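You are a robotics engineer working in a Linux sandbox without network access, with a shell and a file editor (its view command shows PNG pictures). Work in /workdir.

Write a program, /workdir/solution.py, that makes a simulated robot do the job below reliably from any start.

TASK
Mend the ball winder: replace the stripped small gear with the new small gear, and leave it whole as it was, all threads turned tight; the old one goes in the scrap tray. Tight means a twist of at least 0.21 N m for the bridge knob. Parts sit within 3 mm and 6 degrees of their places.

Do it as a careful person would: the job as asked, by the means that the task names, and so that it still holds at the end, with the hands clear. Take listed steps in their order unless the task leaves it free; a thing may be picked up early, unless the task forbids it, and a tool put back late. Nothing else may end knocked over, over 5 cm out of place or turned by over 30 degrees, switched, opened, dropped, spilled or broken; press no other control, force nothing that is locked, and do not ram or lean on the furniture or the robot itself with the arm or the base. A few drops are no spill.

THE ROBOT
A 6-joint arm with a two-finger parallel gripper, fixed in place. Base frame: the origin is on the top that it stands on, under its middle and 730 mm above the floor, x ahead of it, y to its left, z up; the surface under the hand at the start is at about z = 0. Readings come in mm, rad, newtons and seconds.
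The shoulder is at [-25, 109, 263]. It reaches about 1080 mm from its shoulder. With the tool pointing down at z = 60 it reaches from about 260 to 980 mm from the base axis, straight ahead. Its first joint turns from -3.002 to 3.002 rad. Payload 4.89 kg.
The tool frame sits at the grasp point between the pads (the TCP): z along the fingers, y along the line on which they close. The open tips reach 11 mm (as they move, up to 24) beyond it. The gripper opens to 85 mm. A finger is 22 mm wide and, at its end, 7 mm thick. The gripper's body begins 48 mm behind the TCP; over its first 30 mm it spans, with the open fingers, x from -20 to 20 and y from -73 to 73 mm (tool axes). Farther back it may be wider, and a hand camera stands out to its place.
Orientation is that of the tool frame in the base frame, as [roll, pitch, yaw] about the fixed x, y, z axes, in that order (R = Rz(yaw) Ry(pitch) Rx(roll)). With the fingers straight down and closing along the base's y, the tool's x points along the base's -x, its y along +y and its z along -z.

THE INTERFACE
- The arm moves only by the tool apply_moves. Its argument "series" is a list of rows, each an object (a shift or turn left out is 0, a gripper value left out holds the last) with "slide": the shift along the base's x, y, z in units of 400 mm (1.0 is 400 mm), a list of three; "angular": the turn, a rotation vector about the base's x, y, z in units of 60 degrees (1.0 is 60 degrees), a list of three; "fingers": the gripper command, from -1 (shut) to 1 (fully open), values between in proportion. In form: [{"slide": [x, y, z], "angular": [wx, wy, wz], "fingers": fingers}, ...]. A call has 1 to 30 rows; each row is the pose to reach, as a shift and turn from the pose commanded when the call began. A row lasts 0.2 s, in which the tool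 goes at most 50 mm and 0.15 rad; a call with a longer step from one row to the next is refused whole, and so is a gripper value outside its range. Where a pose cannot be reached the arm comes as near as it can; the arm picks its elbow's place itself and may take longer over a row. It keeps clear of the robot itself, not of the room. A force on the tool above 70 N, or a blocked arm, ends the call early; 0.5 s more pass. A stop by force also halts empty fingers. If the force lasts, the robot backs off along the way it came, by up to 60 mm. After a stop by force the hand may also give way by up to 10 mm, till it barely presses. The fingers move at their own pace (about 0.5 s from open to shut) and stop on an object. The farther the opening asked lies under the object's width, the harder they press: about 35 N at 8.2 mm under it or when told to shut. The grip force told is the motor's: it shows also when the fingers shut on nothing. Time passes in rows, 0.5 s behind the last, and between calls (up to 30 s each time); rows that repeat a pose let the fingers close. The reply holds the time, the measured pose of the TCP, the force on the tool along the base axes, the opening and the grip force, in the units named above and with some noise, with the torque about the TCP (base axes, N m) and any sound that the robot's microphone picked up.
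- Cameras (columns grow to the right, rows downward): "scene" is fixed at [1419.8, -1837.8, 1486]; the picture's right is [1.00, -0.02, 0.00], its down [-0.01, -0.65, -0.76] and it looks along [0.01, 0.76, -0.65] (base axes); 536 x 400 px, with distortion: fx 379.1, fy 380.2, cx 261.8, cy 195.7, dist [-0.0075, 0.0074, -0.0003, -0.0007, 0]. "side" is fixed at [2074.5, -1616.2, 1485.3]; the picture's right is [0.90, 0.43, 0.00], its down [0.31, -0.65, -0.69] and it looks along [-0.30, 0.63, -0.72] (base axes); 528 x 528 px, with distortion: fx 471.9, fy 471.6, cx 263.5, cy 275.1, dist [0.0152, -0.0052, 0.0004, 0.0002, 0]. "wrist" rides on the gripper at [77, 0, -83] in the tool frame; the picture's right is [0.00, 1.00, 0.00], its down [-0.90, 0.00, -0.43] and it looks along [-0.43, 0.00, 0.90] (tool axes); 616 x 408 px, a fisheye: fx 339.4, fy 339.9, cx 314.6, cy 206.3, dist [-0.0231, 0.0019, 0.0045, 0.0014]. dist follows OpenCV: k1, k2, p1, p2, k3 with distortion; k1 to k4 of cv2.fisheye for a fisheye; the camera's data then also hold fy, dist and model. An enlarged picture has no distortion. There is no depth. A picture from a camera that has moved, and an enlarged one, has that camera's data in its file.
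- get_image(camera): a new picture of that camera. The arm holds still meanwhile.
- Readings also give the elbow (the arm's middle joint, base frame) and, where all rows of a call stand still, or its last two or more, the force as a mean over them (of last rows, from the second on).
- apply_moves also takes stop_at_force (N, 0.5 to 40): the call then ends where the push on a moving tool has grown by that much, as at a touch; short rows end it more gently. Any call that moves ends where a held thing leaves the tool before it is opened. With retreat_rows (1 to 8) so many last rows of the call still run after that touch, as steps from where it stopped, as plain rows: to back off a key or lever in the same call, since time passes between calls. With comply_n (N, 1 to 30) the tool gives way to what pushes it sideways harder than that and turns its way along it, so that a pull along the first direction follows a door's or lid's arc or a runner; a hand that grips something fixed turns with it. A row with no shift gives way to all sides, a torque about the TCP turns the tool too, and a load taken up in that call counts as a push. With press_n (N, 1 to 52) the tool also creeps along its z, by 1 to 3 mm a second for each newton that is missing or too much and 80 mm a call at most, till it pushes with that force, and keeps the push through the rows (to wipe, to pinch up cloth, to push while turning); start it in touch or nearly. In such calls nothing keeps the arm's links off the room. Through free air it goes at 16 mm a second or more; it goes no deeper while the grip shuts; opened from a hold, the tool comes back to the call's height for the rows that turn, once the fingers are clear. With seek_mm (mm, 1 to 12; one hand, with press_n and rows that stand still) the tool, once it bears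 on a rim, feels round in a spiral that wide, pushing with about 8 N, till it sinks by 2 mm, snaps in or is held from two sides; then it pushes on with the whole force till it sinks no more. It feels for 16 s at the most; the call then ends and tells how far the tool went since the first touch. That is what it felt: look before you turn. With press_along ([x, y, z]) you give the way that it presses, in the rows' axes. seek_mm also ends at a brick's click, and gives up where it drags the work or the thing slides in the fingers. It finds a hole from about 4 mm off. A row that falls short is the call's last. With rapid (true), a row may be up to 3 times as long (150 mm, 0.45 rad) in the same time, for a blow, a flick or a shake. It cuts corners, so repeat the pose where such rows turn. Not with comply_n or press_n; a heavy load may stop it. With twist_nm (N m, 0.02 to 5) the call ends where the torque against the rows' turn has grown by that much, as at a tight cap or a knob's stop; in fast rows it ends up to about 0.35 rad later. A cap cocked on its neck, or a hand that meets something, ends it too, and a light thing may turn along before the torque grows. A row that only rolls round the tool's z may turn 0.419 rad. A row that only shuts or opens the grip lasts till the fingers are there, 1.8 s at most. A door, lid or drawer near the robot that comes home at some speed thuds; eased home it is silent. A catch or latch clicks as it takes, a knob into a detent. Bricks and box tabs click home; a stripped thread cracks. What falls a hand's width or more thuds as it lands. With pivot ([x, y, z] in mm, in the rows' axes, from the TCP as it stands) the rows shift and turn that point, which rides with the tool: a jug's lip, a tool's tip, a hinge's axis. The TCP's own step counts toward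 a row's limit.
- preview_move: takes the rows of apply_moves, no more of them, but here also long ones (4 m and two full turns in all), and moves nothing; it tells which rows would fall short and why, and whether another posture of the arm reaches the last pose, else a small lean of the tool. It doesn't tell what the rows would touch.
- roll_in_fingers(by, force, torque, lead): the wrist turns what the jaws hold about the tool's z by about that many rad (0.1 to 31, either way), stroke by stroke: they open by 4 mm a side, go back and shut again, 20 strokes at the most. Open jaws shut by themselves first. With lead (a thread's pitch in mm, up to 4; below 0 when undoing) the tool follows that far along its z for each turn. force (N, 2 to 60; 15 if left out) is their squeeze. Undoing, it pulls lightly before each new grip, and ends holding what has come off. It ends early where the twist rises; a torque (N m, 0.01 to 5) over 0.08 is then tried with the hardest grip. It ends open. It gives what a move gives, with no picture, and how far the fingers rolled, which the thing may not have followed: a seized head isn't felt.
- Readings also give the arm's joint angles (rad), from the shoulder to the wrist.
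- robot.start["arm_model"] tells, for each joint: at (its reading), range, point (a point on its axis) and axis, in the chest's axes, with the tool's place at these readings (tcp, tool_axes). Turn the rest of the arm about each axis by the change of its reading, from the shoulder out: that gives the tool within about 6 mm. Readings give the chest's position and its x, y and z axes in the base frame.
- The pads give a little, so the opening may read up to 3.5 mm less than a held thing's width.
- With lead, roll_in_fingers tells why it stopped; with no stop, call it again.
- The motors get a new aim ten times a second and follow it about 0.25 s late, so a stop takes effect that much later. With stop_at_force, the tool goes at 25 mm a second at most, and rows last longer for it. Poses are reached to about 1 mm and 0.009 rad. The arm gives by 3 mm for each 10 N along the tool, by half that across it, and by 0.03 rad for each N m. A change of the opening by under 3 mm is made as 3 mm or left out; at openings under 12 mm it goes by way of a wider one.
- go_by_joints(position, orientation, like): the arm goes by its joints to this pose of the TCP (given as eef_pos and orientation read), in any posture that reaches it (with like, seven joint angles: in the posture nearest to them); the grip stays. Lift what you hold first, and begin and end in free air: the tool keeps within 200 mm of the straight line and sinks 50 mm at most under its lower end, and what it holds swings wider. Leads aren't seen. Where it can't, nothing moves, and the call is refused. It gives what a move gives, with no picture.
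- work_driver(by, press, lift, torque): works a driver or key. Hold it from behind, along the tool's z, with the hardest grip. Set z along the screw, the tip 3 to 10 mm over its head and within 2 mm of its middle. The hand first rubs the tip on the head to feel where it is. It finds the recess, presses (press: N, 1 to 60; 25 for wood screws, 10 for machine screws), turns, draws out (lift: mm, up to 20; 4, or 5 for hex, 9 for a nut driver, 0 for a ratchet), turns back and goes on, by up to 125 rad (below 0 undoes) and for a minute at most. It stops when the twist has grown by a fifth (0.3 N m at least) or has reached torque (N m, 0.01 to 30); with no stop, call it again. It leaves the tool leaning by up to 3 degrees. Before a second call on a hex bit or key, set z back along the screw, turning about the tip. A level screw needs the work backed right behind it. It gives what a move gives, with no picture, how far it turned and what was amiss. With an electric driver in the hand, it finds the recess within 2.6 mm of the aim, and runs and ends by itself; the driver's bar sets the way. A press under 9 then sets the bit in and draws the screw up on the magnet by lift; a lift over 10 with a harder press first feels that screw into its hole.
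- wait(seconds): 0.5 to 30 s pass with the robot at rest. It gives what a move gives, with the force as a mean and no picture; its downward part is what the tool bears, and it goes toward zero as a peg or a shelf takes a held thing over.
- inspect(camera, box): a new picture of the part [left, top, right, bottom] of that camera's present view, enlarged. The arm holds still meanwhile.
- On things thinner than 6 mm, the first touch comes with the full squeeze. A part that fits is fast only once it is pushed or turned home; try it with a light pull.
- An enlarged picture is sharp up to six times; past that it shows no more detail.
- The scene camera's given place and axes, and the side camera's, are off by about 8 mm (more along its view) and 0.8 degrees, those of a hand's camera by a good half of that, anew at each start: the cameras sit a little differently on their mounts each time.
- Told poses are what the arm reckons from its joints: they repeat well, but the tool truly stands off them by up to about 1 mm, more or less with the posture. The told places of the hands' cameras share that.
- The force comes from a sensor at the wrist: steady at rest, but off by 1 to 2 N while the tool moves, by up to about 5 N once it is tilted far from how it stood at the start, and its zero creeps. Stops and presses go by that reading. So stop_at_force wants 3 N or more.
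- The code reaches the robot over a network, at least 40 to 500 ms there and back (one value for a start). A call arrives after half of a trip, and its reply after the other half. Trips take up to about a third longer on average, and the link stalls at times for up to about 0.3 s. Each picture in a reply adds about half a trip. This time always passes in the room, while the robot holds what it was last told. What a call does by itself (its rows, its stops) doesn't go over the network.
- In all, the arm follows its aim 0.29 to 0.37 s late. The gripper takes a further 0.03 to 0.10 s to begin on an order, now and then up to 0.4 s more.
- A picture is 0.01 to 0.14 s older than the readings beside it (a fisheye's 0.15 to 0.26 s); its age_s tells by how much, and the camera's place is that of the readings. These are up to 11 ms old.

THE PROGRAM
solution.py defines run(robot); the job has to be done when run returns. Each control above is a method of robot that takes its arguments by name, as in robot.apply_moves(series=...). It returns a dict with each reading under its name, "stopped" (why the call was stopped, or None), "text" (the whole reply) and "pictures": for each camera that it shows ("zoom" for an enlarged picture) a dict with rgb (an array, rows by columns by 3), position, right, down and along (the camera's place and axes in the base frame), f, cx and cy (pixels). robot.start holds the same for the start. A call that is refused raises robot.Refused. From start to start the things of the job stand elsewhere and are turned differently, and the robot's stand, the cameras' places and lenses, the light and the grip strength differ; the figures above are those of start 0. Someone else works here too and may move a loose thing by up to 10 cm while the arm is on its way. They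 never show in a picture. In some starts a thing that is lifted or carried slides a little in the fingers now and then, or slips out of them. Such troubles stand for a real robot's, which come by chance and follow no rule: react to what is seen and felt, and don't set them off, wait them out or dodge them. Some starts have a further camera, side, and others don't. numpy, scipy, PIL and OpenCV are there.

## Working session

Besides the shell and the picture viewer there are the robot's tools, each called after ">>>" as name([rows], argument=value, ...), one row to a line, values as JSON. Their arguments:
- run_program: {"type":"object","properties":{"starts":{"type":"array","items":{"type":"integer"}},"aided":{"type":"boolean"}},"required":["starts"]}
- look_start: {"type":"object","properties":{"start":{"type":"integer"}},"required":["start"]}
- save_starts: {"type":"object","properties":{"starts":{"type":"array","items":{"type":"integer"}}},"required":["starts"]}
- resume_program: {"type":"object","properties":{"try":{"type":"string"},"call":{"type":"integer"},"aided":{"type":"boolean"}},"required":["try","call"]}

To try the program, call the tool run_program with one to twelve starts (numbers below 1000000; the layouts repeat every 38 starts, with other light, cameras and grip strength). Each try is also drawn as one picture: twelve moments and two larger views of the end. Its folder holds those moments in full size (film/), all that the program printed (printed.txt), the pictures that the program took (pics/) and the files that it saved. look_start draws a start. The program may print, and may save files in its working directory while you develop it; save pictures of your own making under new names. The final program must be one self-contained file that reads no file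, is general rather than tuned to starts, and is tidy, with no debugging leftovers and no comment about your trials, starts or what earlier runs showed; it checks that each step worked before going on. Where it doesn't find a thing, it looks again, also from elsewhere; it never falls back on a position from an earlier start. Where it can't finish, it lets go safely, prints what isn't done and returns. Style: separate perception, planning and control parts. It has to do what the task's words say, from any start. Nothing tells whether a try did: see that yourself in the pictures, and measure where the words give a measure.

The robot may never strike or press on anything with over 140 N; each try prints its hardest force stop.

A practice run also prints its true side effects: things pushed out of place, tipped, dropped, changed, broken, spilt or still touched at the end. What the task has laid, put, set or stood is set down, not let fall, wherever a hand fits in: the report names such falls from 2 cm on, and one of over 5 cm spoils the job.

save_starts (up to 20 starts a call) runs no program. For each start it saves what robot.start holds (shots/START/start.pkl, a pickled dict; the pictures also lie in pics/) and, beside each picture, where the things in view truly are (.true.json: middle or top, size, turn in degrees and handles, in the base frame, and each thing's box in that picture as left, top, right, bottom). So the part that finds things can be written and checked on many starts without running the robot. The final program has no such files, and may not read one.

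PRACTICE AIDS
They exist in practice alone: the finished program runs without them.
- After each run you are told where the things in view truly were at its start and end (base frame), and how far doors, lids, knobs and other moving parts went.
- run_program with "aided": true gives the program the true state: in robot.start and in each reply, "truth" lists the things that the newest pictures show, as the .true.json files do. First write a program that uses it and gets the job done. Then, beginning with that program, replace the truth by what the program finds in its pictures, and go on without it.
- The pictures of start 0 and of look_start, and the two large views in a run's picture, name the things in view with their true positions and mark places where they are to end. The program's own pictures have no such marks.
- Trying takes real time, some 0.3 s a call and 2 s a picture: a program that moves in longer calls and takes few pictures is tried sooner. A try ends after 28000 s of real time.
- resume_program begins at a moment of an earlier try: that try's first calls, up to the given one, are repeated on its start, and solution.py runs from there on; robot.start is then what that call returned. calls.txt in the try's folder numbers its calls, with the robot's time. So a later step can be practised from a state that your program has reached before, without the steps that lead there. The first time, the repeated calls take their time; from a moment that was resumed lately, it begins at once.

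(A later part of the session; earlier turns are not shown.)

```bash
cd /workdir && sed -n 961,1420p solution.py
```

```text
    solids = [(WINDER.shape, LEVEL)] + [(part.shape, part.home) for part in COVERING]
    return fit_edges(views, solids, guess, (10, 10, 0.5, 0, 0, 3), (12, 8, 5, 3, 1.5, 1.5),
                     mount_freedom=(5, 5, 5, 0.7, 0.7, 0.7))


def search_winder(view):
    guesses = candidates(Clues([view], WINDER, Scene()), Scene())
    return best_of(calibrate([view], pose @ twin) for pose in guesses for twin in (LEVEL, WINDER.shape.reversed("z")))


# ======================================================================================
# Planning
# ======================================================================================

STANDOFF = 60.0    # the hand comes to a grasp, and leaves it, along its fingers from this far
HEADROOM = 15.0    # kept under the hand and its load on the way
UNSEEN_TOP = 380.0   # till the winder is found, anything may stand anywhere up to this height
LINK_ROOM = np.repeat([47, 68, 68, 68, 68], 8)   # kept round the axes of the arm's links, the upper arm first
STEADY = 25.0      # let go at a smaller lean, a part settles upright
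TILTS = np.arange(-50, 71)   # those of the hand that are of use


class Trouble(Exception):
    """A step did not go as planned."""


class Kinematics:
    """The arm's joints, to tell which poses it takes up with ease."""

    MOST_BACKWARD = -0.19   # rad; the upper arm is kept from leaning into the room behind
    WRIST = (0, 0, -242)    # where the last two axes meet, in the tool frame

    def __init__(self, start):
        model, chest = start["arm_model"], np.array(start["chest position"])
        real = np.any(model["axis"], axis=1)
        self.angles, self.limits, self.axes = (np.array(model[key])[real] for key in ("at", "range", "axis"))
        self.points = np.array(model["point"])[real] + chest
        self.tool = shift(*(chest + model["tcp"]))
        self.tool[:3, :3] = np.transpose(model["tool_axes"])

    def polar(self, pose):
        """A tool pose as radius, bearing and height about the first joint, and azimuth, tilt and roll."""
        x, y = pose[:2, 3] - self.points[0, :2]
        turns = Rotation.from_matrix((pose @ DOWN)[:3, :3]).as_euler("ZYX")
        return np.r_[np.hypot(x, y), np.arctan2(y, x), pose[2, 3], turns]

    def cartesian(self, polar):
        radius, bearing, height, *turns = polar
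        place = self.points[0, :2] + radius * np.array([np.cos(bearing), np.sin(bearing)])
        return shift(*place, height) @ twist(Rotation.from_euler("ZYX", turns).as_rotvec()) @ DOWN

    def forward(self, angles):
        """For many sets of joint angles: the tool's poses, the Jacobians, and a point on each joint's axis."""
        frames, axes, points = np.tile(LEVEL, (len(angles), 1, 1)), [], []
        for axis, point, turned in zip(self.axes, self.points, (angles - self.angles).T):
            axes.append(frames[:, :3, :3] @ axis)
            points.append(apply(frames, point))
            frames = frames @ shift(*point) @ nudge(np.outer(turned, [0, 0, 0, *axis])) @ shift(*-point)
        tools = frames @ self.tool
        columns = [np.c_[np.cross(axis, origin(tools) - point), 300 * axis] for axis, point in zip(axes, points)]
        return tools, np.stack(columns, axis=2), points

    def solve(self, poses, bend):
        """For each pose: whether it is within easy reach, the elbow bent by so much; and points along the links."""
        change = np.array([self.polar(pose) for pose in poses]) - self.polar(self.tool)
        angles, poses = np.tile(self.angles, (len(poses), 1)), np.array(poses)
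        angles[:, 0] += change[:, 1]
        angles[:, 5] += change[:, 1] - change[:, 3]
        for _ in range(12):
            tools, jacobians, joints = self.forward(angles)
            turns = Rotation.from_matrix(poses[:, :3, :3] @ tools[:, :3, :3].transpose(0, 2, 1)).as_rotvec()
            errors = np.c_[origin(poses) - origin(tools), 300 * turns]
            steps = (np.linalg.pinv(jacobians) @ errors[..., None])[..., 0]
            angles += steps / np.maximum(np.abs(steps).max(axis=1, keepdims=True) / 0.4, 1)
        inside = ((angles > self.limits[:, 0] + 0.05) & (angles < self.limits[:, 1] - 0.05)).all(axis=1)
        supple = (angles[:, 2] > bend) & (np.sin(angles[:, 4]) > 0.25) & (angles[:, 1] > self.MOST_BACKWARD)
        hinge = unit(jacobians[:, 3:, 1])
        outer_elbow = joints[2] + hinge * ((joints[1] - joints[2]) * hinge).sum(axis=1, keepdims=True)
        nodes = [(joints[1] + outer_elbow) / 2, outer_elbow, *joints[2:5], apply(poses, self.WRIST)]
        links = np.concatenate([np.linspace(*link, 8, axis=1) for link in zip(nodes, nodes[1:])], axis=1)
        return (np.abs(errors).max(axis=1) < 1) & inside & supple, links


def intrusion(relief, pose, points):
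    """How deep some points reach into a relief; below 0 if they stay clear."""
    placed = apply(pose, points)
    return (under(relief, placed) - placed[:, 2]).max()


def taut(heights):
    """The lowest line without dips that stays above the heights."""
    stations = np.arange(len(heights))
    corners = np.vstack([np.c_[stations, heights], [(0, -1), (stations[-1], -1)]])
    top = sorted(index for index in ConvexHull(corners).vertices if index < len(heights))
    return np.interp(stations, top, heights[top])


def standoff(tool):
    return tool @ shift(z=-STANDOFF)


def carried(tool, change):
    """A tool pose that goes along with a thing's small move, but turns only about the vertical."""
    slide, rotvec = between(tool, change @ tool)
    return moved(tool, slide, rotvec * UP)


def strain(tilts):
    """By how many degrees the hand tilts more than is comfortable."""
    return np.maximum(np.maximum(tilts - 56, -30 - tilts), 0)


TILTED = np.array([facing(0, tilt) for tilt in TILTS])


class Hold:
    """How a part sits between the pads: its pose in the tool frame, and its width there."""

    def __init__(self, part, pose, width, play=14):
        off = wrapped(heading(inverse(pose), "y") - heading(part.grasp, "y"))
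        self.pose = pose @ turn("z", part.period * round(off / part.period) if part.period else off)
        self.part, self.width, self.opening = part, width, round(width + play)

    @classmethod
    def usual(cls, part):
        return cls(part, inverse(part.grasp), part.width)

    def tool(self, place):
        """The tool's pose when the part is at a place."""
        return place @ inverse(self.pose)

    @property
    def points(self):
        return apply(self.pose, self.part.shape.skin)

    @property
    def is_usual(self):
        """Whether the part can be put on its post as it is held."""
        mm, degrees = (2.5, 4) if self.part.joint == "screws" else (6, 7)
        slide, rotvec = between(self.part.grasp, self.tool(LEVEL))
        return np.linalg.norm(slide) < mm and (np.degrees(np.abs(rotvec)) < (degrees, degrees, 12)).all()

    @property
    def has_room(self):
        """Whether the open hand gets round the part without touching it."""
        return all(piece.depth(self.points + gap * UP).max() < -1
                   for piece in hand(self.opening).pieces for gap in (0, 15, 30))

    @cached_property
    def rest(self):
        """The part's pose when set down at the origin, upright if it can be and else lying; and a cost for that."""
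        poses = TILTED @ self.pose
        foot = apply(poses, self.part.shape.hull)[..., 2].min(axis=1)
        fingers = apply(TILTED, hand(round(self.width)).hull)[..., 2].min(axis=1)
        upright = lean(poses) < STEADY
        costs = np.hypot(lean(poses) - self.part.lying * ~upright, strain(TILTS)) + 90 * ~upright + 0.02 * np.abs(TILTS)
        best = (costs + 1000 * (fingers < foot - 3)).argmin()
        x, y, _ = self.part.middle(poses[best])
        return shift(-x, -y, -min(foot[best], fingers[best])) @ poses[best], costs[best]

    def rest_at(self, azimuth):
        """The same pose, turned to have its x axis in that direction."""
        return turn("z", azimuth - heading(self.rest[0])) @ self.rest[0]


class Planner:
    YAWS = (0, -15, 15, -40, 40, -65, 65, -90, 90, -135, 135, 180)   # at which a part may be set down
    OVERVIEWS = (((-170, -45), (250, -45)), ((-330, -45), (45, -140), (400, -45)), ((-120, 90), (200, 90)))

    def __init__(self, start, scene):
        self.scene = scene
        self.arm = Kinematics(start)
        self.lens = inverse(tool_pose(start)) @ camera_pose(start["pictures"]["wrist"])
        self.tried_spots, self.failed_grasps = [], []   # for the part at hand; others are chosen next

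    @property
    def along(self):
        """The direction of the winder's x; till that is found, one that has the hand face ahead."""
        return heading(self.scene.poses[WINDER]) if WINDER in self.scene.poses else -FRONT

    def reaches(self, poses, passing=False):
        """For each pose, whether the arm takes it up with ease and has room there; less will do in passing."""
        easy, links = self.arm.solve(poses, bend=0.1 if passing else 0.4)
        return easy & (self.scene.room(links) > LINK_ROOM + (0 if passing else 8)).all(axis=1)

    def can_work(self, tool, opening, relief):
        """Whether the open hand has room at a pose, and the arm reaches it and the space over it."""
        return (max(intrusion(relief, pose, hand(opening).skin) for pose in (tool, standoff(tool))) < 1
                and self.reaches([tool, standoff(tool), raised(standoff(tool), 60)]).all())

    def clutter(self):
        """The height up to which something may stand anywhere, since loose things can be moved unseen."""
        tops = [apply(self.scene.poses[thing], thing.shape.hull)[:, 2].max() for thing in self.scene.loose()]
        return min(max(tops, default=0), MAT_TOP + CONE.shape.hull[:, 2].max()) if self.scene.poses else UNSEEN_TOP

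    def route(self, start, goal, load):
        """A low arc from above the start to above the goal, on which the load's points stay clear."""
        count = int(max(distance(start, goal) / 8, angle(start, goal) / 2)) + 2
        relief = np.maximum(self.scene.relief(HEADROOM), self.clutter())
        arch = np.sin(np.linspace(0, np.pi, count))
        for rise, bulge in product((0, 70, 140), (0, 60, 120, -60)):
            polars = np.linspace(self.arm.polar(start), self.arm.polar(goal), count)
            polars[:, 0] += bulge * arch
            poses = [self.arm.cartesian(polar) for polar in polars]
            lifts = np.array([max(intrusion(relief, pose, load) + HEADROOM, 0) for pose in poses])
            path = [raised(pose, lift) for pose, lift in zip(poses, taut(lifts) + rise * np.sqrt(np.abs(arch)))]
            easy = self.reaches(path, passing=True)
            if easy[easy.argmax():].all():
                return path
        raise Trouble("the arm finds no way there")

    # ---- Where to look from ----

    def viewpoint(self, target, span, azimuths=(0, -40, 40), tilts=(25, 10, 45)):
        """A tool pose from which a point shows above the fingers; None if none is within reach."""
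        seen_at = apply(self.lens @ turn("x", 12), (0, 0, span))
        poses = [shift(*target) @ facing(self.along + FRONT + azimuth, tilt) @ shift(*-seen_at)
                 for azimuth in azimuths for tilt in tilts]
        return next(compress(poses, self.reaches(poses)), None)

    def lookouts(self):
        """Poses from which to search for the winder."""
        return [self.viewpoint(apply(turn("z", bearing), (560, 0, 0)), 510) for bearing in (65, 55, 45, 20, -5)]

    def overviews(self, places):
        """Poses from which the mat is seen; the places are in the winder's frame."""
        return [self.viewpoint(apply(self.scene.poses[WINDER], (x, y, 0)), 400) for x, y in places]

    def sides(self, target, span):
        """Poses from which a point is seen from several sides."""
        return [self.viewpoint(target, span, *turns) for turns in (
            ((70, 50, 30), (0, 15, 30)), ((-70, -50, -30), (0, 15, 30)), ((0,), (0, 10, 25)), ((0, 25, -25), (55, 45)))]

    # ---- How to take a part ----

    def usual_grasps(self, part, pose):
        """The usual grasp of an upright part, at each of the turns that leave it as it is; the handiest first."""
        base = shift(*origin(pose)) @ turn("z", heading(pose) if part.period else self.along)
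        turned = [base @ turn("z", spin) for spin in np.arange(0, 359, part.period or 15)]
        turned.sort(key=lambda each: abs(wrapped(heading(each) - self.along)))
        return [(each @ part.grasp, Hold.usual(part)) for each in turned if lean(pose) < UPRIGHT]

    def pinches(self, part, pose, cramped=False):
        """The ways to take a part by its handles, first those from which it is best set upright.

        In a cramped place the hand opens less, and may take the part askew or off its middle just to get it out.
        """
        rated, asides, bites = ([], (0, -6, 6, -11, 11), (5, -1, -7)) if cramped else ([], (0,), (9, 5))
        for azimuth in heading(pose, "y" if part.period == 360 else "z") + np.arange(0, 360, 15):
            pads = np.abs(facing(azimuth)[:3, 1] @ pose[:3, :3])
            askew = max(pads[2], pads[:2].min() * (part.period == 360))
            if askew > 0.1 and not cramped:
                continue
            for handle, tilt, aside, bite in product(part.handles, TILTS[::10], asides, bites):
                tips = shift(*apply(pose, handle)) @ facing(azimuth, tilt) @ shift(aside, 0, bite)
                points = apply(inverse(tips) @ pose, part.shape.patches[0])
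                points = points[(np.abs(points - (0, 0, -18)) < (11, np.inf, 18)).all(axis=1)]
                low, high = points.min(axis=0, initial=np.inf), points.max(axis=0, initial=-np.inf)
                breadth, width, depth = high - low
                if min(breadth, width, depth) > 7 and width < 70:
                    tool = tips @ shift(0, low[1] + width / 2, -fingertip(width))
                    hold = Hold(part, inverse(tool) @ pose, width, 8 if cramped else 14)
                    awkward = strain(tilt) + 0.15 * abs(tilt) + 0.05 * abs(wrapped(azimuth - self.along - FRONT))
                    loose = 400 * askew + abs(aside) - bite + 0.1 * hold.width
                    rated.append((hold.rest[1] + awkward + loose, tool, hold))
        return ((tool, hold) for _, tool, hold in sorted(rated, key=lambda entry: entry[0]) if hold.has_room)

    def grasp(self, part):
        """The tool's pose at which to take a part, and the hold that it gives."""
        pose = self.scene.poses[part]
        if self.scene.height_on_post(part) is not None:
            return self.usual_grasps(part, pose)[0]
        for grasps, margin in ((self.usual_grasps, 8), (self.usual_grasps, 2), (self.pinches, 3),
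                               (partial(self.pinches, cramped=True), 0)):
            relief = self.scene.relief(margin, without=[part])
            for tool, hold in grasps(part, pose):
                if self.can_work(tool, hold.opening, relief) and not any(
                        alike(tool, failed, 8, 20) for failed in self.failed_grasps):
                    return tool, hold
        raise Trouble("the hand has no room to take it")

    def regrasps(self, hold):
        """The grasps that lead on once a part is set down: tool poses in its frame, each with the hand's opening."""
        part, rest = hold.part, hold.rest[0]
        if lean(rest) < STEADY:
            grasps = self.usual_grasps(part, levelled(rest))
        else:
            grasps = ((tool, each) for tool, each in self.pinches(part, rest) if lean(each.rest[0]) < STEADY)
        return [(inverse(rest) @ tool, each.opening) for tool, each in islice(grasps, 30)]

    # ---- Where to set it down ----

    def place_in_tray(self, hold):
        floor = shift(*origin(self.scene.poses[TRAY]) + TRAY_FLOOR * UP)
        relief = np.maximum(self.scene.relief(8, without=[TRAY]), self.scene.relief())
        for yaw in self.YAWS:
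            place = floor @ hold.rest_at(self.along + yaw)
            if self.can_work(hold.tool(place), hold.opening, relief):
                return place
        raise Trouble("the hand cannot get to the scrap tray")

    def lanes(self):
        """The poses at which the hand is still to work beside the winder."""
        lanes, scrap = [self.scene.home(NEW_GEAR) @ NEW_GEAR.grasp], Hold.usual(OLD_GEAR)
        with suppress(Trouble):
            if self.scene.is_home(OLD_GEAR) and not self.scene.missed:
                lanes.append(scrap.tool(self.place_in_tray(scrap)))
                lanes.append(self.grasp(NEW_GEAR)[0])
        return lanes

    def parking(self, hold):
        """Where to set a part down; if that can be, it leaves room for the work and the bulky parts still to come."""
        lanes, booked = self.lanes(), []
        for later in (BRIDGE, PLATTER):
            with suppress(Trouble):
                if self.scene.is_home(OLD_GEAR) and self.scene.is_home(later):
                    booked.append((later.shape, self.free_spot(Hold.usual(later), booked, lanes)))
                    lanes.append(booked[-1][1] @ later.grasp)
        with suppress(Trouble):
            return self.free_spot(hold, booked, lanes, self.tried_spots)
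        return self.free_spot(hold)

    def free_spot(self, hold, booked=(), lanes=(), avoided=()):
        """The free place on the mat nearest to a part's home; things there must stay under the lanes."""
        part, home = hold.part, hold.part.middle(self.scene.home(hold.part))
        ceiling = np.full(GRID.shape[:2], np.inf, np.float32)
        pieces = [apply(tool, piece.points) for tool in lanes for piece in hand(50).pieces]
        for points in sorted(pieces, key=lambda points: -points[:, 2].min()):
            paint(ceiling, cells(points), points[:, 2].min(), 20)
        inland = cv2.distanceTransform(self.scene.mat, cv2.DIST_L2, 5) * CELL
        places = GRID[::6, ::6][self.scene.mat[::6, ::6] > 0]
        for point in avoided:
            places = places[np.linalg.norm(places - point[:2], axis=1) > 50]
        places, regrasps = np.c_[places, np.full(len(places), MAT_TOP)], self.regrasps(hold)
        skin = part.shape.skin[::3]
        may_overhang = np.linalg.norm(skin - part.shape.middle, axis=1) > 105
        for spacing in (40, 28, 18, 10):
            relief, rated = self.scene.relief(spacing, extra=booked), []
            for yaw in self.YAWS:
                rest = hold.rest_at(self.along + yaw)
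                points = places[:, None] + apply(rest, skin)
                free = ((under(relief, points) <= MAT_TOP) & ((under(inland, points) > 0.8 * spacing) | may_overhang)
                        & (under(ceiling, points) > points[..., 2] + 10)).all(axis=1)
                rated += [(np.linalg.norm(place - home) + 3 * abs(yaw), place, rest) for place in places[free]]
            rated.sort(key=lambda entry: entry[0])
            relief = self.scene.relief(spacing / 2, extra=booked)
            for first in range(0, len(rated), 200):
                spots = np.array([shift(*place) @ rest for _, place, rest in rated[first:first + 200]])
                tools = hold.tool(spots)
                for spot in spots[self.reaches(tools) & self.reaches(raised(tools, 140))]:
                    if self.can_work(hold.tool(spot), hold.opening, relief) and any(
                            self.can_work(spot @ tool, opening, relief) for tool, opening in regrasps):
                        return spot
        raise Trouble(f"there is no free place for the {part.name}")


# ======================================================================================
# Control
# ======================================================================================

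FULL_OPENING = 85.0
MOST_ROWS = 30
BRISK, CAREFUL, GUARDED, FEELING = 45.0, 30.0, 5.0, 1.5   # mm a row


def spaced(path, step, swing=0.14):
    """Poses along a path, after its first, that lie at most `step` mm and `swing` rad apart."""
    legs = [max(distance(*leg) / step, np.radians(angle(*leg)) / swing) + 1e-9 for leg in zip(path, path[1:])]
    ends = np.r_[0, np.cumsum(legs)]
    stations = np.interp(np.linspace(0, ends[-1], int(np.ceil(ends[-1])) + 1)[1:], ends, np.arange(len(path)))
    indices = np.minimum(stations.astype(int), len(legs) - 1)
    return [blend(path[index], path[index + 1], station - index) for index, station in zip(indices, stations)]


class Arm:
    """The robot's controls in terms of poses. `aim` is the pose last commanded."""

    def __init__(self, robot):
        self.robot = robot
        self.reading = robot.start
        self.aim = self.pose
        self.sounds = ""

    @property
    def pose(self):
        return tool_pose(self.reading)

    @property
    def force(self):
        return np.array(self.reading.get("mean force") or self.reading["ft_force"])

    @property
    def opening(self):
        return self.reading["width"]

    @property
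    def holds(self):
        return self.reading["gripper_force"] > 10 and self.opening > 4

    def ask(self, control, **arguments):
        try:
            return getattr(self.robot, control)(**arguments)
        except self.robot.Refused as refusal:
            raise Trouble(f"the robot refused: {refusal}") from refusal

    def call(self, control, **arguments):
        """Work a control that moves; gives the reason why it stopped early, if it did."""
        self.reading = self.ask(control, **arguments)
        self.aim = self.pose
        self.sounds += str(self.reading.get("heard") or "")
        stopped = self.reading["stopped"] or ""
        if "left the tool" in stopped:
            raise Trouble("it slipped from the fingers")
        return stopped

    def run(self, start, poses, opening=None, **limits):
        """Run from `start` through the poses, a row each. Tells whether one of the limits stopped the arm."""
        for first in range(0, len(poses), MOST_ROWS):
            batch = poses[first:first + MOST_ROWS]
            rows = [{"slide": (slide / 400).tolist(), "angular": (rotvec / np.radians(60)).tolist()}
                    for slide, rotvec in (between(start, pose) for pose in batch)]
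            if opening is not None:
                rows[0]["fingers"] = 2 * opening / FULL_OPENING - 1
            stopped = self.call("apply_moves", series=rows, **limits)
            if stopped and not (limits and "asked" in stopped):
                raise Trouble(stopped)
            if stopped:
                return True
            if "out of reach" in self.reading["text"]:
                raise Trouble("the arm fell short")
            start = self.aim = batch[-1]
        return False

    def follow(self, path, step, opening=None):
        """Go through free air: straight to the path's beginning, and on along it."""
        lead = spaced([self.pose, path[0]], step)
        rest = spaced(path, step) if len(path) > 1 else []
        self.run(self.pose, lead + lead[-1:] * (len(lead) > 1) + rest + path[-1:] * 2, opening)

    def creep(self, goal, force=6.0, step=GUARDED):
        """Go straight to a pose until something is touched; tells whether something was."""
        return self.run(self.pose, spaced([self.pose, goal], step, 0.05) + [goal] * 2, stop_at_force=force)

    def push(self, slide, step=FEELING, **limits):
        """Shift the aim, so that the arm's give loads whatever the tool is in touch with."""
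        goal = moved(self.aim, slide)
        return self.run(self.aim, spaced([self.aim, goal], step) + [goal] * 2, **limits)

    def grip(self, opening):
        self.run(self.aim, [self.aim] * 3, opening)

    def shut_on(self, width):
        """Shut the fingers; tells whether they met something of that width."""
        self.grip(0)
        return self.holds and abs(self.opening - width) < 4.5

    def seek(self):
        self.call("apply_moves", series=[{}] * 3, press_n=8, press_along=[0, 0, -1], seek_mm=5)
```

```bash
cd /workdir && sed -n 1421,1881p solution.py
```

```text
class Eyes:
    """The wrist camera."""

    def __init__(self, arm):
        self.arm = arm
        self.mount = LEVEL

    def look(self):
        picture = self.arm.ask("get_image", camera="wrist")["pictures"]["wrist"]
        return View(picture, self.arm.pose, self.arm.opening, self.mount)

    def zoom(self, view, shape, pose, margin=0.6):
        """An enlarged picture of a shape, from where the view was taken."""
        size = np.array(view.rgb.shape[1::-1])
        pixels = np.clip(view.project(apply(pose, shape.skin)), 0, size)
        half = np.clip(margin * np.ptp(pixels, axis=0).max(), 55, 150)
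        middle = np.clip((pixels.min(axis=0) + pixels.max(axis=0)) / 2, half, size - half)
        box = np.r_[middle - half, middle + half].astype(int).tolist()
        picture = self.arm.ask("inspect", camera="wrist", box=box)["pictures"]["zoom"]
        return View(picture, self.arm.pose, self.arm.opening, self.mount)


class Mender:
    """The job, step by step. A step that fails raises Trouble."""

    ATTEMPTS = 10
    TIGHT = 0.38   # N m

    def __init__(self, robot):
        self.arm = Arm(robot)
        self.eyes = Eyes(self.arm)
        self.scene = Scene()
        self.planner = Planner(robot.start, self.scene)
        self.hold = None   # of the part that is between the fingers

    # ---- Getting about ----

    def lift(self):
        """Raise the held part clear of all that is under it; tells whether it came."""
        start = self.arm.pose
        for _ in range(3):
            rise = intrusion(self.scene.relief(4), self.arm.pose, self.hold.points) + HEADROOM
            if rise < 4:
                return True
            if self.arm.creep(raised(self.arm.pose, rise), 12):
                self.arm.creep(start)
                return False
            self.look()
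        return False

    def fly(self, goal, opening=None):
        """Go to a pose, or to as near over it as the way is free."""
        load = hand(round(max(self.arm.opening, opening or 0))).skin
        if self.hold:
            if not self.lift():
                raise Trouble("it does not come off")
            load = np.vstack([load, self.hold.points])
        self.arm.follow(self.planner.route(self.arm.pose, goal, load), CAREFUL if self.hold else BRISK, opening)

    def travel(self, goal, opening=None):
        self.fly(goal, opening)
        if distance(self.arm.pose, goal) > 3 and self.arm.creep(goal):
            raise Trouble("the hand met something on its way")

    # ---- Looking ----

    def look(self):
        """A picture. It brings the held part's pose up to date, and notes which loose things have left their places."""
        view = self.eyes.look()
        if self.hold:
            part, held = self.hold.part, self.hold.pose
            if not self.arm.holds:
                raise Trouble("it is no longer between the fingers")
            fit = sight_in_hand([self.eyes.zoom(view, part.shape, view.tool @ held), view], self.scene, part, held)
            if fit.support > POSSIBLE:
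                self.hold = Hold(part, fit.pose, self.hold.width)
            view.load = [(part.shape, view.tool @ self.hold.pose)]
        self.scene.missed.update(thing for thing in self.scene.loose() if is_gone(view, self.scene, thing))
        return view

    def tour(self, poses):
        """Pictures from those of the poses that there are."""
        for pose in poses:
            if pose is not None:
                self.fly(pose, None if self.hold else FULL_OPENING)
                yield self.look()

    def examine(self, thing, guess):
        """Near pictures, from several sides, of the place where a thing is guessed to be."""
        views = []
        for view in self.tour(self.planner.sides(thing.middle(guess), 170 + 1.5 * thing.shape.size)):
            views += [view, self.eyes.zoom(view, thing.shape, guess, 0.8)]
            views[-1].load = view.load
        return views

    def sightings(self, thing, rounds):
        """Fits from near by of whatever may be a thing in some rounds of pictures."""
        ruled_out = []
        for views in rounds:
            for _ in range(3):
                hint = search(views, self.scene, thing, ruled_out)
                if hint.support > POSSIBLE:
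                    near = self.examine(thing, hint.pose)
                    yield search(near, self.scene, thing, hunches=[hint.pose])
                    views = views + near[::2]
                ruled_out.append(thing.middle(hint.pose))

    def find(self, thing, views=()):
        """Look for a thing in the pictures given, over the place where it was, and then all over the mat."""
        self.scene.missed.add(thing)
        tours = [self.planner.overviews(places) for places in self.planner.OVERVIEWS]
        if thing in self.scene.poses:
            tours.insert(0, [self.planner.viewpoint(thing.middle(self.scene.poses[thing]) * [1, 1, 0], 320)])
            if thing is not WINDER:
                del self.scene.poses[thing]
        best = NO_FIT
        for fit in self.sightings(thing, chain([views], (list(self.tour(poses)) for poses in tours))):
            best = best_of([best, fit])
            if best.support > LIKELY:
                break
        if best.support < SURE:
            raise Trouble(f"the {thing.name} was not found")
        self.scene.put(thing, best.pose)

    def take_stock(self, look_round=False):
        """Find the things that have been missed."""
        views = list(self.tour(self.planner.overviews(self.planner.OVERVIEWS[0]))) if look_round else ()
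        for thing in (WINDER, TRAY, OLD_GEAR, NEW_GEAR, *COVERING):
            if thing in self.scene.missed:
                self.find(thing, views)

    def locate(self, thing):
        """Bring a thing's pose up to date from where the hand is; tells whether it is still where it was."""
        before, view = self.scene.poses[thing], self.look()
        height = self.scene.height_on_post(thing)
        for each in (thing,) if height is None else (WINDER, thing):
            if height is None or each is WINDER:
                fit = sight([view], self.scene, each, self.scene.poses[each])
            else:
                fit = sight_on_post([view], self.scene, each, height)
            if stands(fit, [view], self.scene, each):
                self.scene.put(each, fit.pose)
            elif not is_hidden(view, self.scene, each):
                self.find(each)
                return False
        return alike(before, self.scene.poses[thing], 5, 15)

    def survey(self):
        """Find the winder, calibrate the camera on it, and find the mat, the new gear and the tray."""
        fits = map(search_winder, self.tour(self.planner.lookouts()))
        fit = next((fit for fit in fits if fit.support > LIKELY), None)
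        if fit is None:
            raise Trouble("the winder was not found")
        self.scene.put(WINDER, fit.pose)
        self.scene.fixtures = [(BACKDROP, fit.pose)]
        for part in (*COVERING, OLD_GEAR):
            self.scene.put(part, self.scene.home(part))
        overviews = list(self.tour(self.planner.overviews(self.planner.OVERVIEWS[0])))
        sides = list(self.tour(self.planner.sides(apply(fit.pose, (45, 0, 30)), 330)))
        fit = calibrate(overviews + sides, fit.pose)
        if fit.support < SURE:
            raise Trouble("the pictures of the winder do not agree")
        self.eyes.mount = fit.mount
        self.scene.put(WINDER, fit.pose)
        self.scene.map_mat(overviews)
        self.find(TRAY, overviews)
        self.find(NEW_GEAR, overviews)

    # ---- Taking and letting go ----

    def centre_on(self, part):
        """With the open fingers about a part's place, tell whether it is still there, and centre them on it."""
        tool, pose, view = self.arm.aim, self.scene.poses[part], self.look()
        if is_hidden(view, self.scene, part):
            return True
        views = [self.eyes.zoom(view, part.shape, pose), view]
        fit = sight(views, self.scene, part, pose)
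        goal = carried(tool, fit.pose @ inverse(pose))
        if distance(goal, tool) > 3 or not stands(fit, views, self.scene, part):
            return False
        self.scene.put(part, fit.pose)
        self.arm.creep(goal, step=FEELING)
        return True

    def reach_for(self, part):
        """Bring the open fingers round a part, following it if it is moved meanwhile. Gives the hold to come."""
        for _ in range(self.ATTEMPTS):
            (tool, hold), pose = self.planner.grasp(part), self.scene.poses[part]
            self.travel(standoff(tool), hold.opening)
            if not self.locate(part):
                continue
            tool = carried(tool, self.scene.poses[part] @ inverse(pose))
            self.arm.follow([standoff(tool)], CAREFUL)
            self.arm.creep(tool)
            if distance(self.arm.pose, tool) < 2.5 and self.centre_on(part):
                held = inverse(self.arm.pose) @ self.scene.poses[part]
                return Hold(part, held, hold.width, hold.opening - hold.width)
            self.planner.failed_grasps.append(tool)
            self.arm.follow([standoff(tool)], CAREFUL)
        raise Trouble("the hand does not get round it")

    def take(self, part):
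        """Grip a part and lift it clear of its post or of the ground."""
        self.hold = self.reach_for(part)
        on_post = self.scene.height_on_post(part) is not None
        self.scene.missed.discard(part)
        del self.scene.poses[part]
        if part.joint == "screws" and on_post:
            self.unscrew()
        elif not self.arm.shut_on(self.hold.width):
            self.release()
            raise Trouble("the fingers missed it")
        if part.joint == "snaps" and on_post and self.arm.push(14 * UP, stop_at_force=24):
            raise Trouble("it does not pop off")
        if not self.lift():
            raise Trouble("it does not come off")

    def release(self):
        """Open the fingers and draw them back."""
        hold, self.hold = self.hold, None
        self.scene.put(hold.part, self.arm.pose @ hold.pose)
        self.arm.grip(hold.opening)
        self.arm.follow([standoff(self.arm.pose)], CAREFUL / 2)

    def set_down(self, place):
        """Lower the held part, which hangs over the place, until it is borne; let go, and see how it lies."""
        part, tool = self.hold.part, self.hold.tool(place)
        ground = under(self.scene.relief(), part.middle(place))
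        if self.arm.creep(raised(tool, 5)) or not self.arm.creep(raised(tool, -14), 4, FEELING):
            raise Trouble("it did not come to stand where expected")
        self.release()
        self.scene.put(part, raised(levelled(place), ground - place[2, 3]) if lean(place) < STEADY else place)
        self.locate(part)

    def park(self):
        """Stand the held part on a free place of the mat."""
        part = self.hold.part
        for _ in range(self.ATTEMPTS):
            planned, place = self.hold, self.planner.parking(self.hold)
            self.planner.tried_spots.append(part.middle(place))
            self.travel(planned.tool(raised(place, HEADROOM + 3)))
            self.look()
            if alike(planned.pose, self.hold.pose, 4, 5):
                break
        self.set_down(place)
        if lean(self.scene.poses[part]) > UPRIGHT:
            raise Trouble("it does not stand upright yet")

    def scrap(self):
        part = self.hold.part
        for _ in range(self.ATTEMPTS):
            self.travel(standoff(self.hold.tool(raised(self.planner.place_in_tray(self.hold), 40))))
            if self.locate(TRAY):
                break
        place = self.planner.place_in_tray(self.hold)
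        self.travel(self.hold.tool(raised(place, 40)))
        self.set_down(place)
        self.locate(TRAY)
        if not self.scene.is_in_tray(part):
            raise Trouble("it is not in the scrap tray")

    # ---- Putting parts on ----

    def above_home(self):
        return origin(inverse(self.scene.home(self.hold.part)) @ self.arm.pose @ self.hold.pose)[2]

    def line_up(self, tip):
        """Hold the part right over a post, a little above its tip."""
        part = self.hold.part
        spin = turn("z", np.ptp(SWEEP) * (part.joint == "screws"))

        def aim():
            if not self.hold.is_usual:
                raise Trouble("it has to be set down and taken anew")
            return self.hold.tool(raised(self.scene.home(part), tip + HEADROOM - part.home[2, 3]) @ spin)

        if tip == part.tips[0]:
            self.travel(aim())
        for _ in range(self.ATTEMPTS):
            if distance(self.arm.pose, aim()) > 3 and self.arm.creep(aim()):
                raise Trouble("it met something over its post")
            if not self.locate(WINDER):
                raise Trouble("the winder has been moved")
            close = alike(self.arm.pose, aim(), 2, 1.5)
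            self.arm.creep(aim(), step=FEELING)
            if close:
                return
        raise Trouble("it does not line up with its post")

    def slide_on(self, rest):
        """Lower the held part on its post, giving way to the side, till it bears at most `rest` above its home."""
        part, unloaded, sought = self.hold.part, self.arm.force, 0
        for _ in range(25):
            height = self.above_home()
            at_tip = min(abs(height + part.home[2, 3] - tip) for tip in part.tips) < HEADROOM + 2
            slow = at_tip or height < rest + 14
            depth = 18 if slow else min(height - rest - 10, 45)
            aside = (self.arm.force - unloaded) * [1, 1, 0]
            if np.linalg.norm(aside) > 2:
                self.arm.push(0.12 * aside)
            if not self.arm.push(-depth * UP, FEELING if slow else GUARDED, stop_at_force=7):
                continue
            stuck = height - self.above_home() < 1.5
            if stuck:
                self.look()
            if self.above_home() < rest:
                return
            if stuck:
                sought += 1
                if sought > 2:
                    break
                self.arm.seek()
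        raise Trouble("it does not go down on its post")

    def snap_on(self):
        for depth in (7, 2, 2):
            self.arm.push(-depth * UP, 1.0)
            if "snap" in self.arm.sounds:
                break
        self.arm.push(origin(self.arm.pose) - origin(self.arm.aim))
        if "snap" not in self.arm.sounds:
            raise Trouble("it does not snap home")

    def put_on(self):
        part = self.hold.part
        for tip in part.tips:
            self.line_up(tip)
        self.arm.sounds = ""
        self.slide_on({"slides": 2.0, "snaps": 3.5, "screws": 10.0}[part.joint])
        if part.joint == "snaps":
            self.snap_on()
        if part.joint == "screws":
            self.screw_on()
        self.release()
        self.scene.put(part, self.scene.home(part))
        self.locate(part)
        if not self.scene.is_home(part):
            raise Trouble("it does not sit in its place")

    # ---- The knobs ----

    def knob_hand(self, centre, azimuth):
        return shift(*centre) @ facing(self.planner.along + FRONT + azimuth)

    def regrip(self, centre, azimuth):
        """Open the fingers, swing them round the knob to an azimuth, and shut them."""
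        here, there = moved(self.arm.aim, centre - origin(self.arm.aim)), self.knob_hand(centre, azimuth)
        self.arm.run(self.arm.aim, [here] * 2 + spaced([here, there], BRISK, 0.4) + [there], self.hold.opening - 2)
        if not self.arm.shut_on(self.hold.width):
            raise Trouble("the fingers missed it")

    def stroke(self, centre, azimuth, load=0.0, **limits):
        """Turn the gripped knob to an azimuth, then pull it by `load` mm of the arm's give."""
        goal = self.knob_hand(centre, azimuth)
        rows = spaced([self.arm.aim, goal], BRISK, 0.4) + [raised(goal, load)] * 3
        return self.arm.run(self.arm.aim, rows, **limits)

    def unscrew(self):
        """Turn the knob that the fingers are round off its stud."""
        self.arm.aim = self.arm.pose
        centre, unloaded = origin(self.arm.pose), self.arm.force
        for _ in range(30):
            self.regrip(centre, SWEEP[0])
            centre = centre + LEAD * UP
            self.stroke(centre + 0.5 * UP, SWEEP[1], load=3.0)
            if self.arm.pose[2, 3] > centre[2] + 2.2 and self.arm.force[2] > unloaded[2] - 2.5:
                return
        raise Trouble("it does not come off its stud")

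    def screw_on(self):
        """Turn the held knob, which rests on its stud, down to the bridge and tight."""
        centre, unloaded = origin(self.arm.pose), self.arm.force
        self.arm.push(-UP)
        self.stroke(centre - (LEAD + 1) * UP, SWEEP[0], load=4.0)
        if self.arm.force[2] > unloaded[2] - 3:
            raise Trouble("its thread does not take")
        centre = centre - LEAD * UP
        for _ in range(25):
            self.regrip(centre, SWEEP[1])
            centre = centre - LEAD * UP
            if self.stroke(centre - 0.5 * UP, SWEEP[0], twist_nm=0.15):
                break
        if abs(self.above_home()) > 2.5:
            raise Trouble("it did not come down to the bridge")
        there, tight = self.knob_hand(origin(self.arm.pose), 125), 0
        for _ in range(5):
            self.arm.grip(self.hold.opening - 2)
            self.arm.run(self.arm.pose, spaced([self.arm.pose, there], BRISK, 0.4) + [there])
            stopped = self.arm.call("roll_in_fingers", by=1.2, force=60, torque=self.TIGHT, lead=THREAD_PITCH)
            tight = tight + 1 if "torque asked" in stopped else 0
            if tight == 2:
                return
        raise Trouble("it does not get tight")

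    # ---- The whole job ----

    def recover(self, part):
        """After a trouble, free the hand and see where things are. Tells whether the part has been parked for that."""
        if self.hold and not (self.arm.holds and self.lift()):
            self.release()
        held = self.hold is not None
        if not held:
            self.find(part)
        self.take_stock(look_round=True)
        if held:
            self.park()
        return held

    def move(self, part, deliver):
        """Take a part and deliver it, trying anew after each trouble."""
        self.planner.tried_spots, self.planner.failed_grasps = [], []
        for attempt in range(self.ATTEMPTS):
            try:
                if not (attempt and self.recover(part) and deliver == self.park):
                    self.take_stock()
                    self.take(part)
                    self.take_stock()
                    deliver()
                return
            except Trouble as trouble:
                print(f"{part.name}: {trouble}")
        raise Trouble(f"the {part.name} could not be moved")

    def check_scrap(self):
        self.take_stock(look_round=True)
        if not self.scene.is_in_tray(OLD_GEAR):
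            self.move(OLD_GEAR, self.scrap)

    def steps(self):
        """The job's steps in their order: what each is called, and what does it."""
        moves = [("take off the", part, self.park) for part in COVERING] + [("scrap the", OLD_GEAR, self.scrap)]
        moves += [("put on the", part, self.put_on) for part in (NEW_GEAR, *reversed(COVERING))]
        moves = [(f"{words} {part.name}", partial(self.move, part, deliver)) for words, part, deliver in moves]
        return [("survey the bench", self.survey), *moves, ("check the scrap tray", self.check_scrap)]

    def withdraw(self):
        """Set down whatever is still held, and take the hand away."""
        with suppress(Trouble):
            if self.hold and self.arm.holds:
                self.park()
        with suppress(Trouble):
            if self.hold:
                if self.arm.holds:
                    self.arm.creep(raised(self.arm.pose, -self.arm.pose[2, 3]), 4)
                self.release()
            if WINDER in self.scene.poses:
                next(self.tour(self.planner.overviews([(45, 0)])), None)


def run(robot):
    mender = Mender(robot)
    steps = mender.steps()
    try:
        while steps:
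            steps[0][1]()
            del steps[0]
        print("The winder is mended.")
    except Trouble as trouble:
        print(f"Stopped, because {trouble}. Not done: {', '.join(words for words, _ in steps)}.")
    finally:
        mender.withdraw()
```

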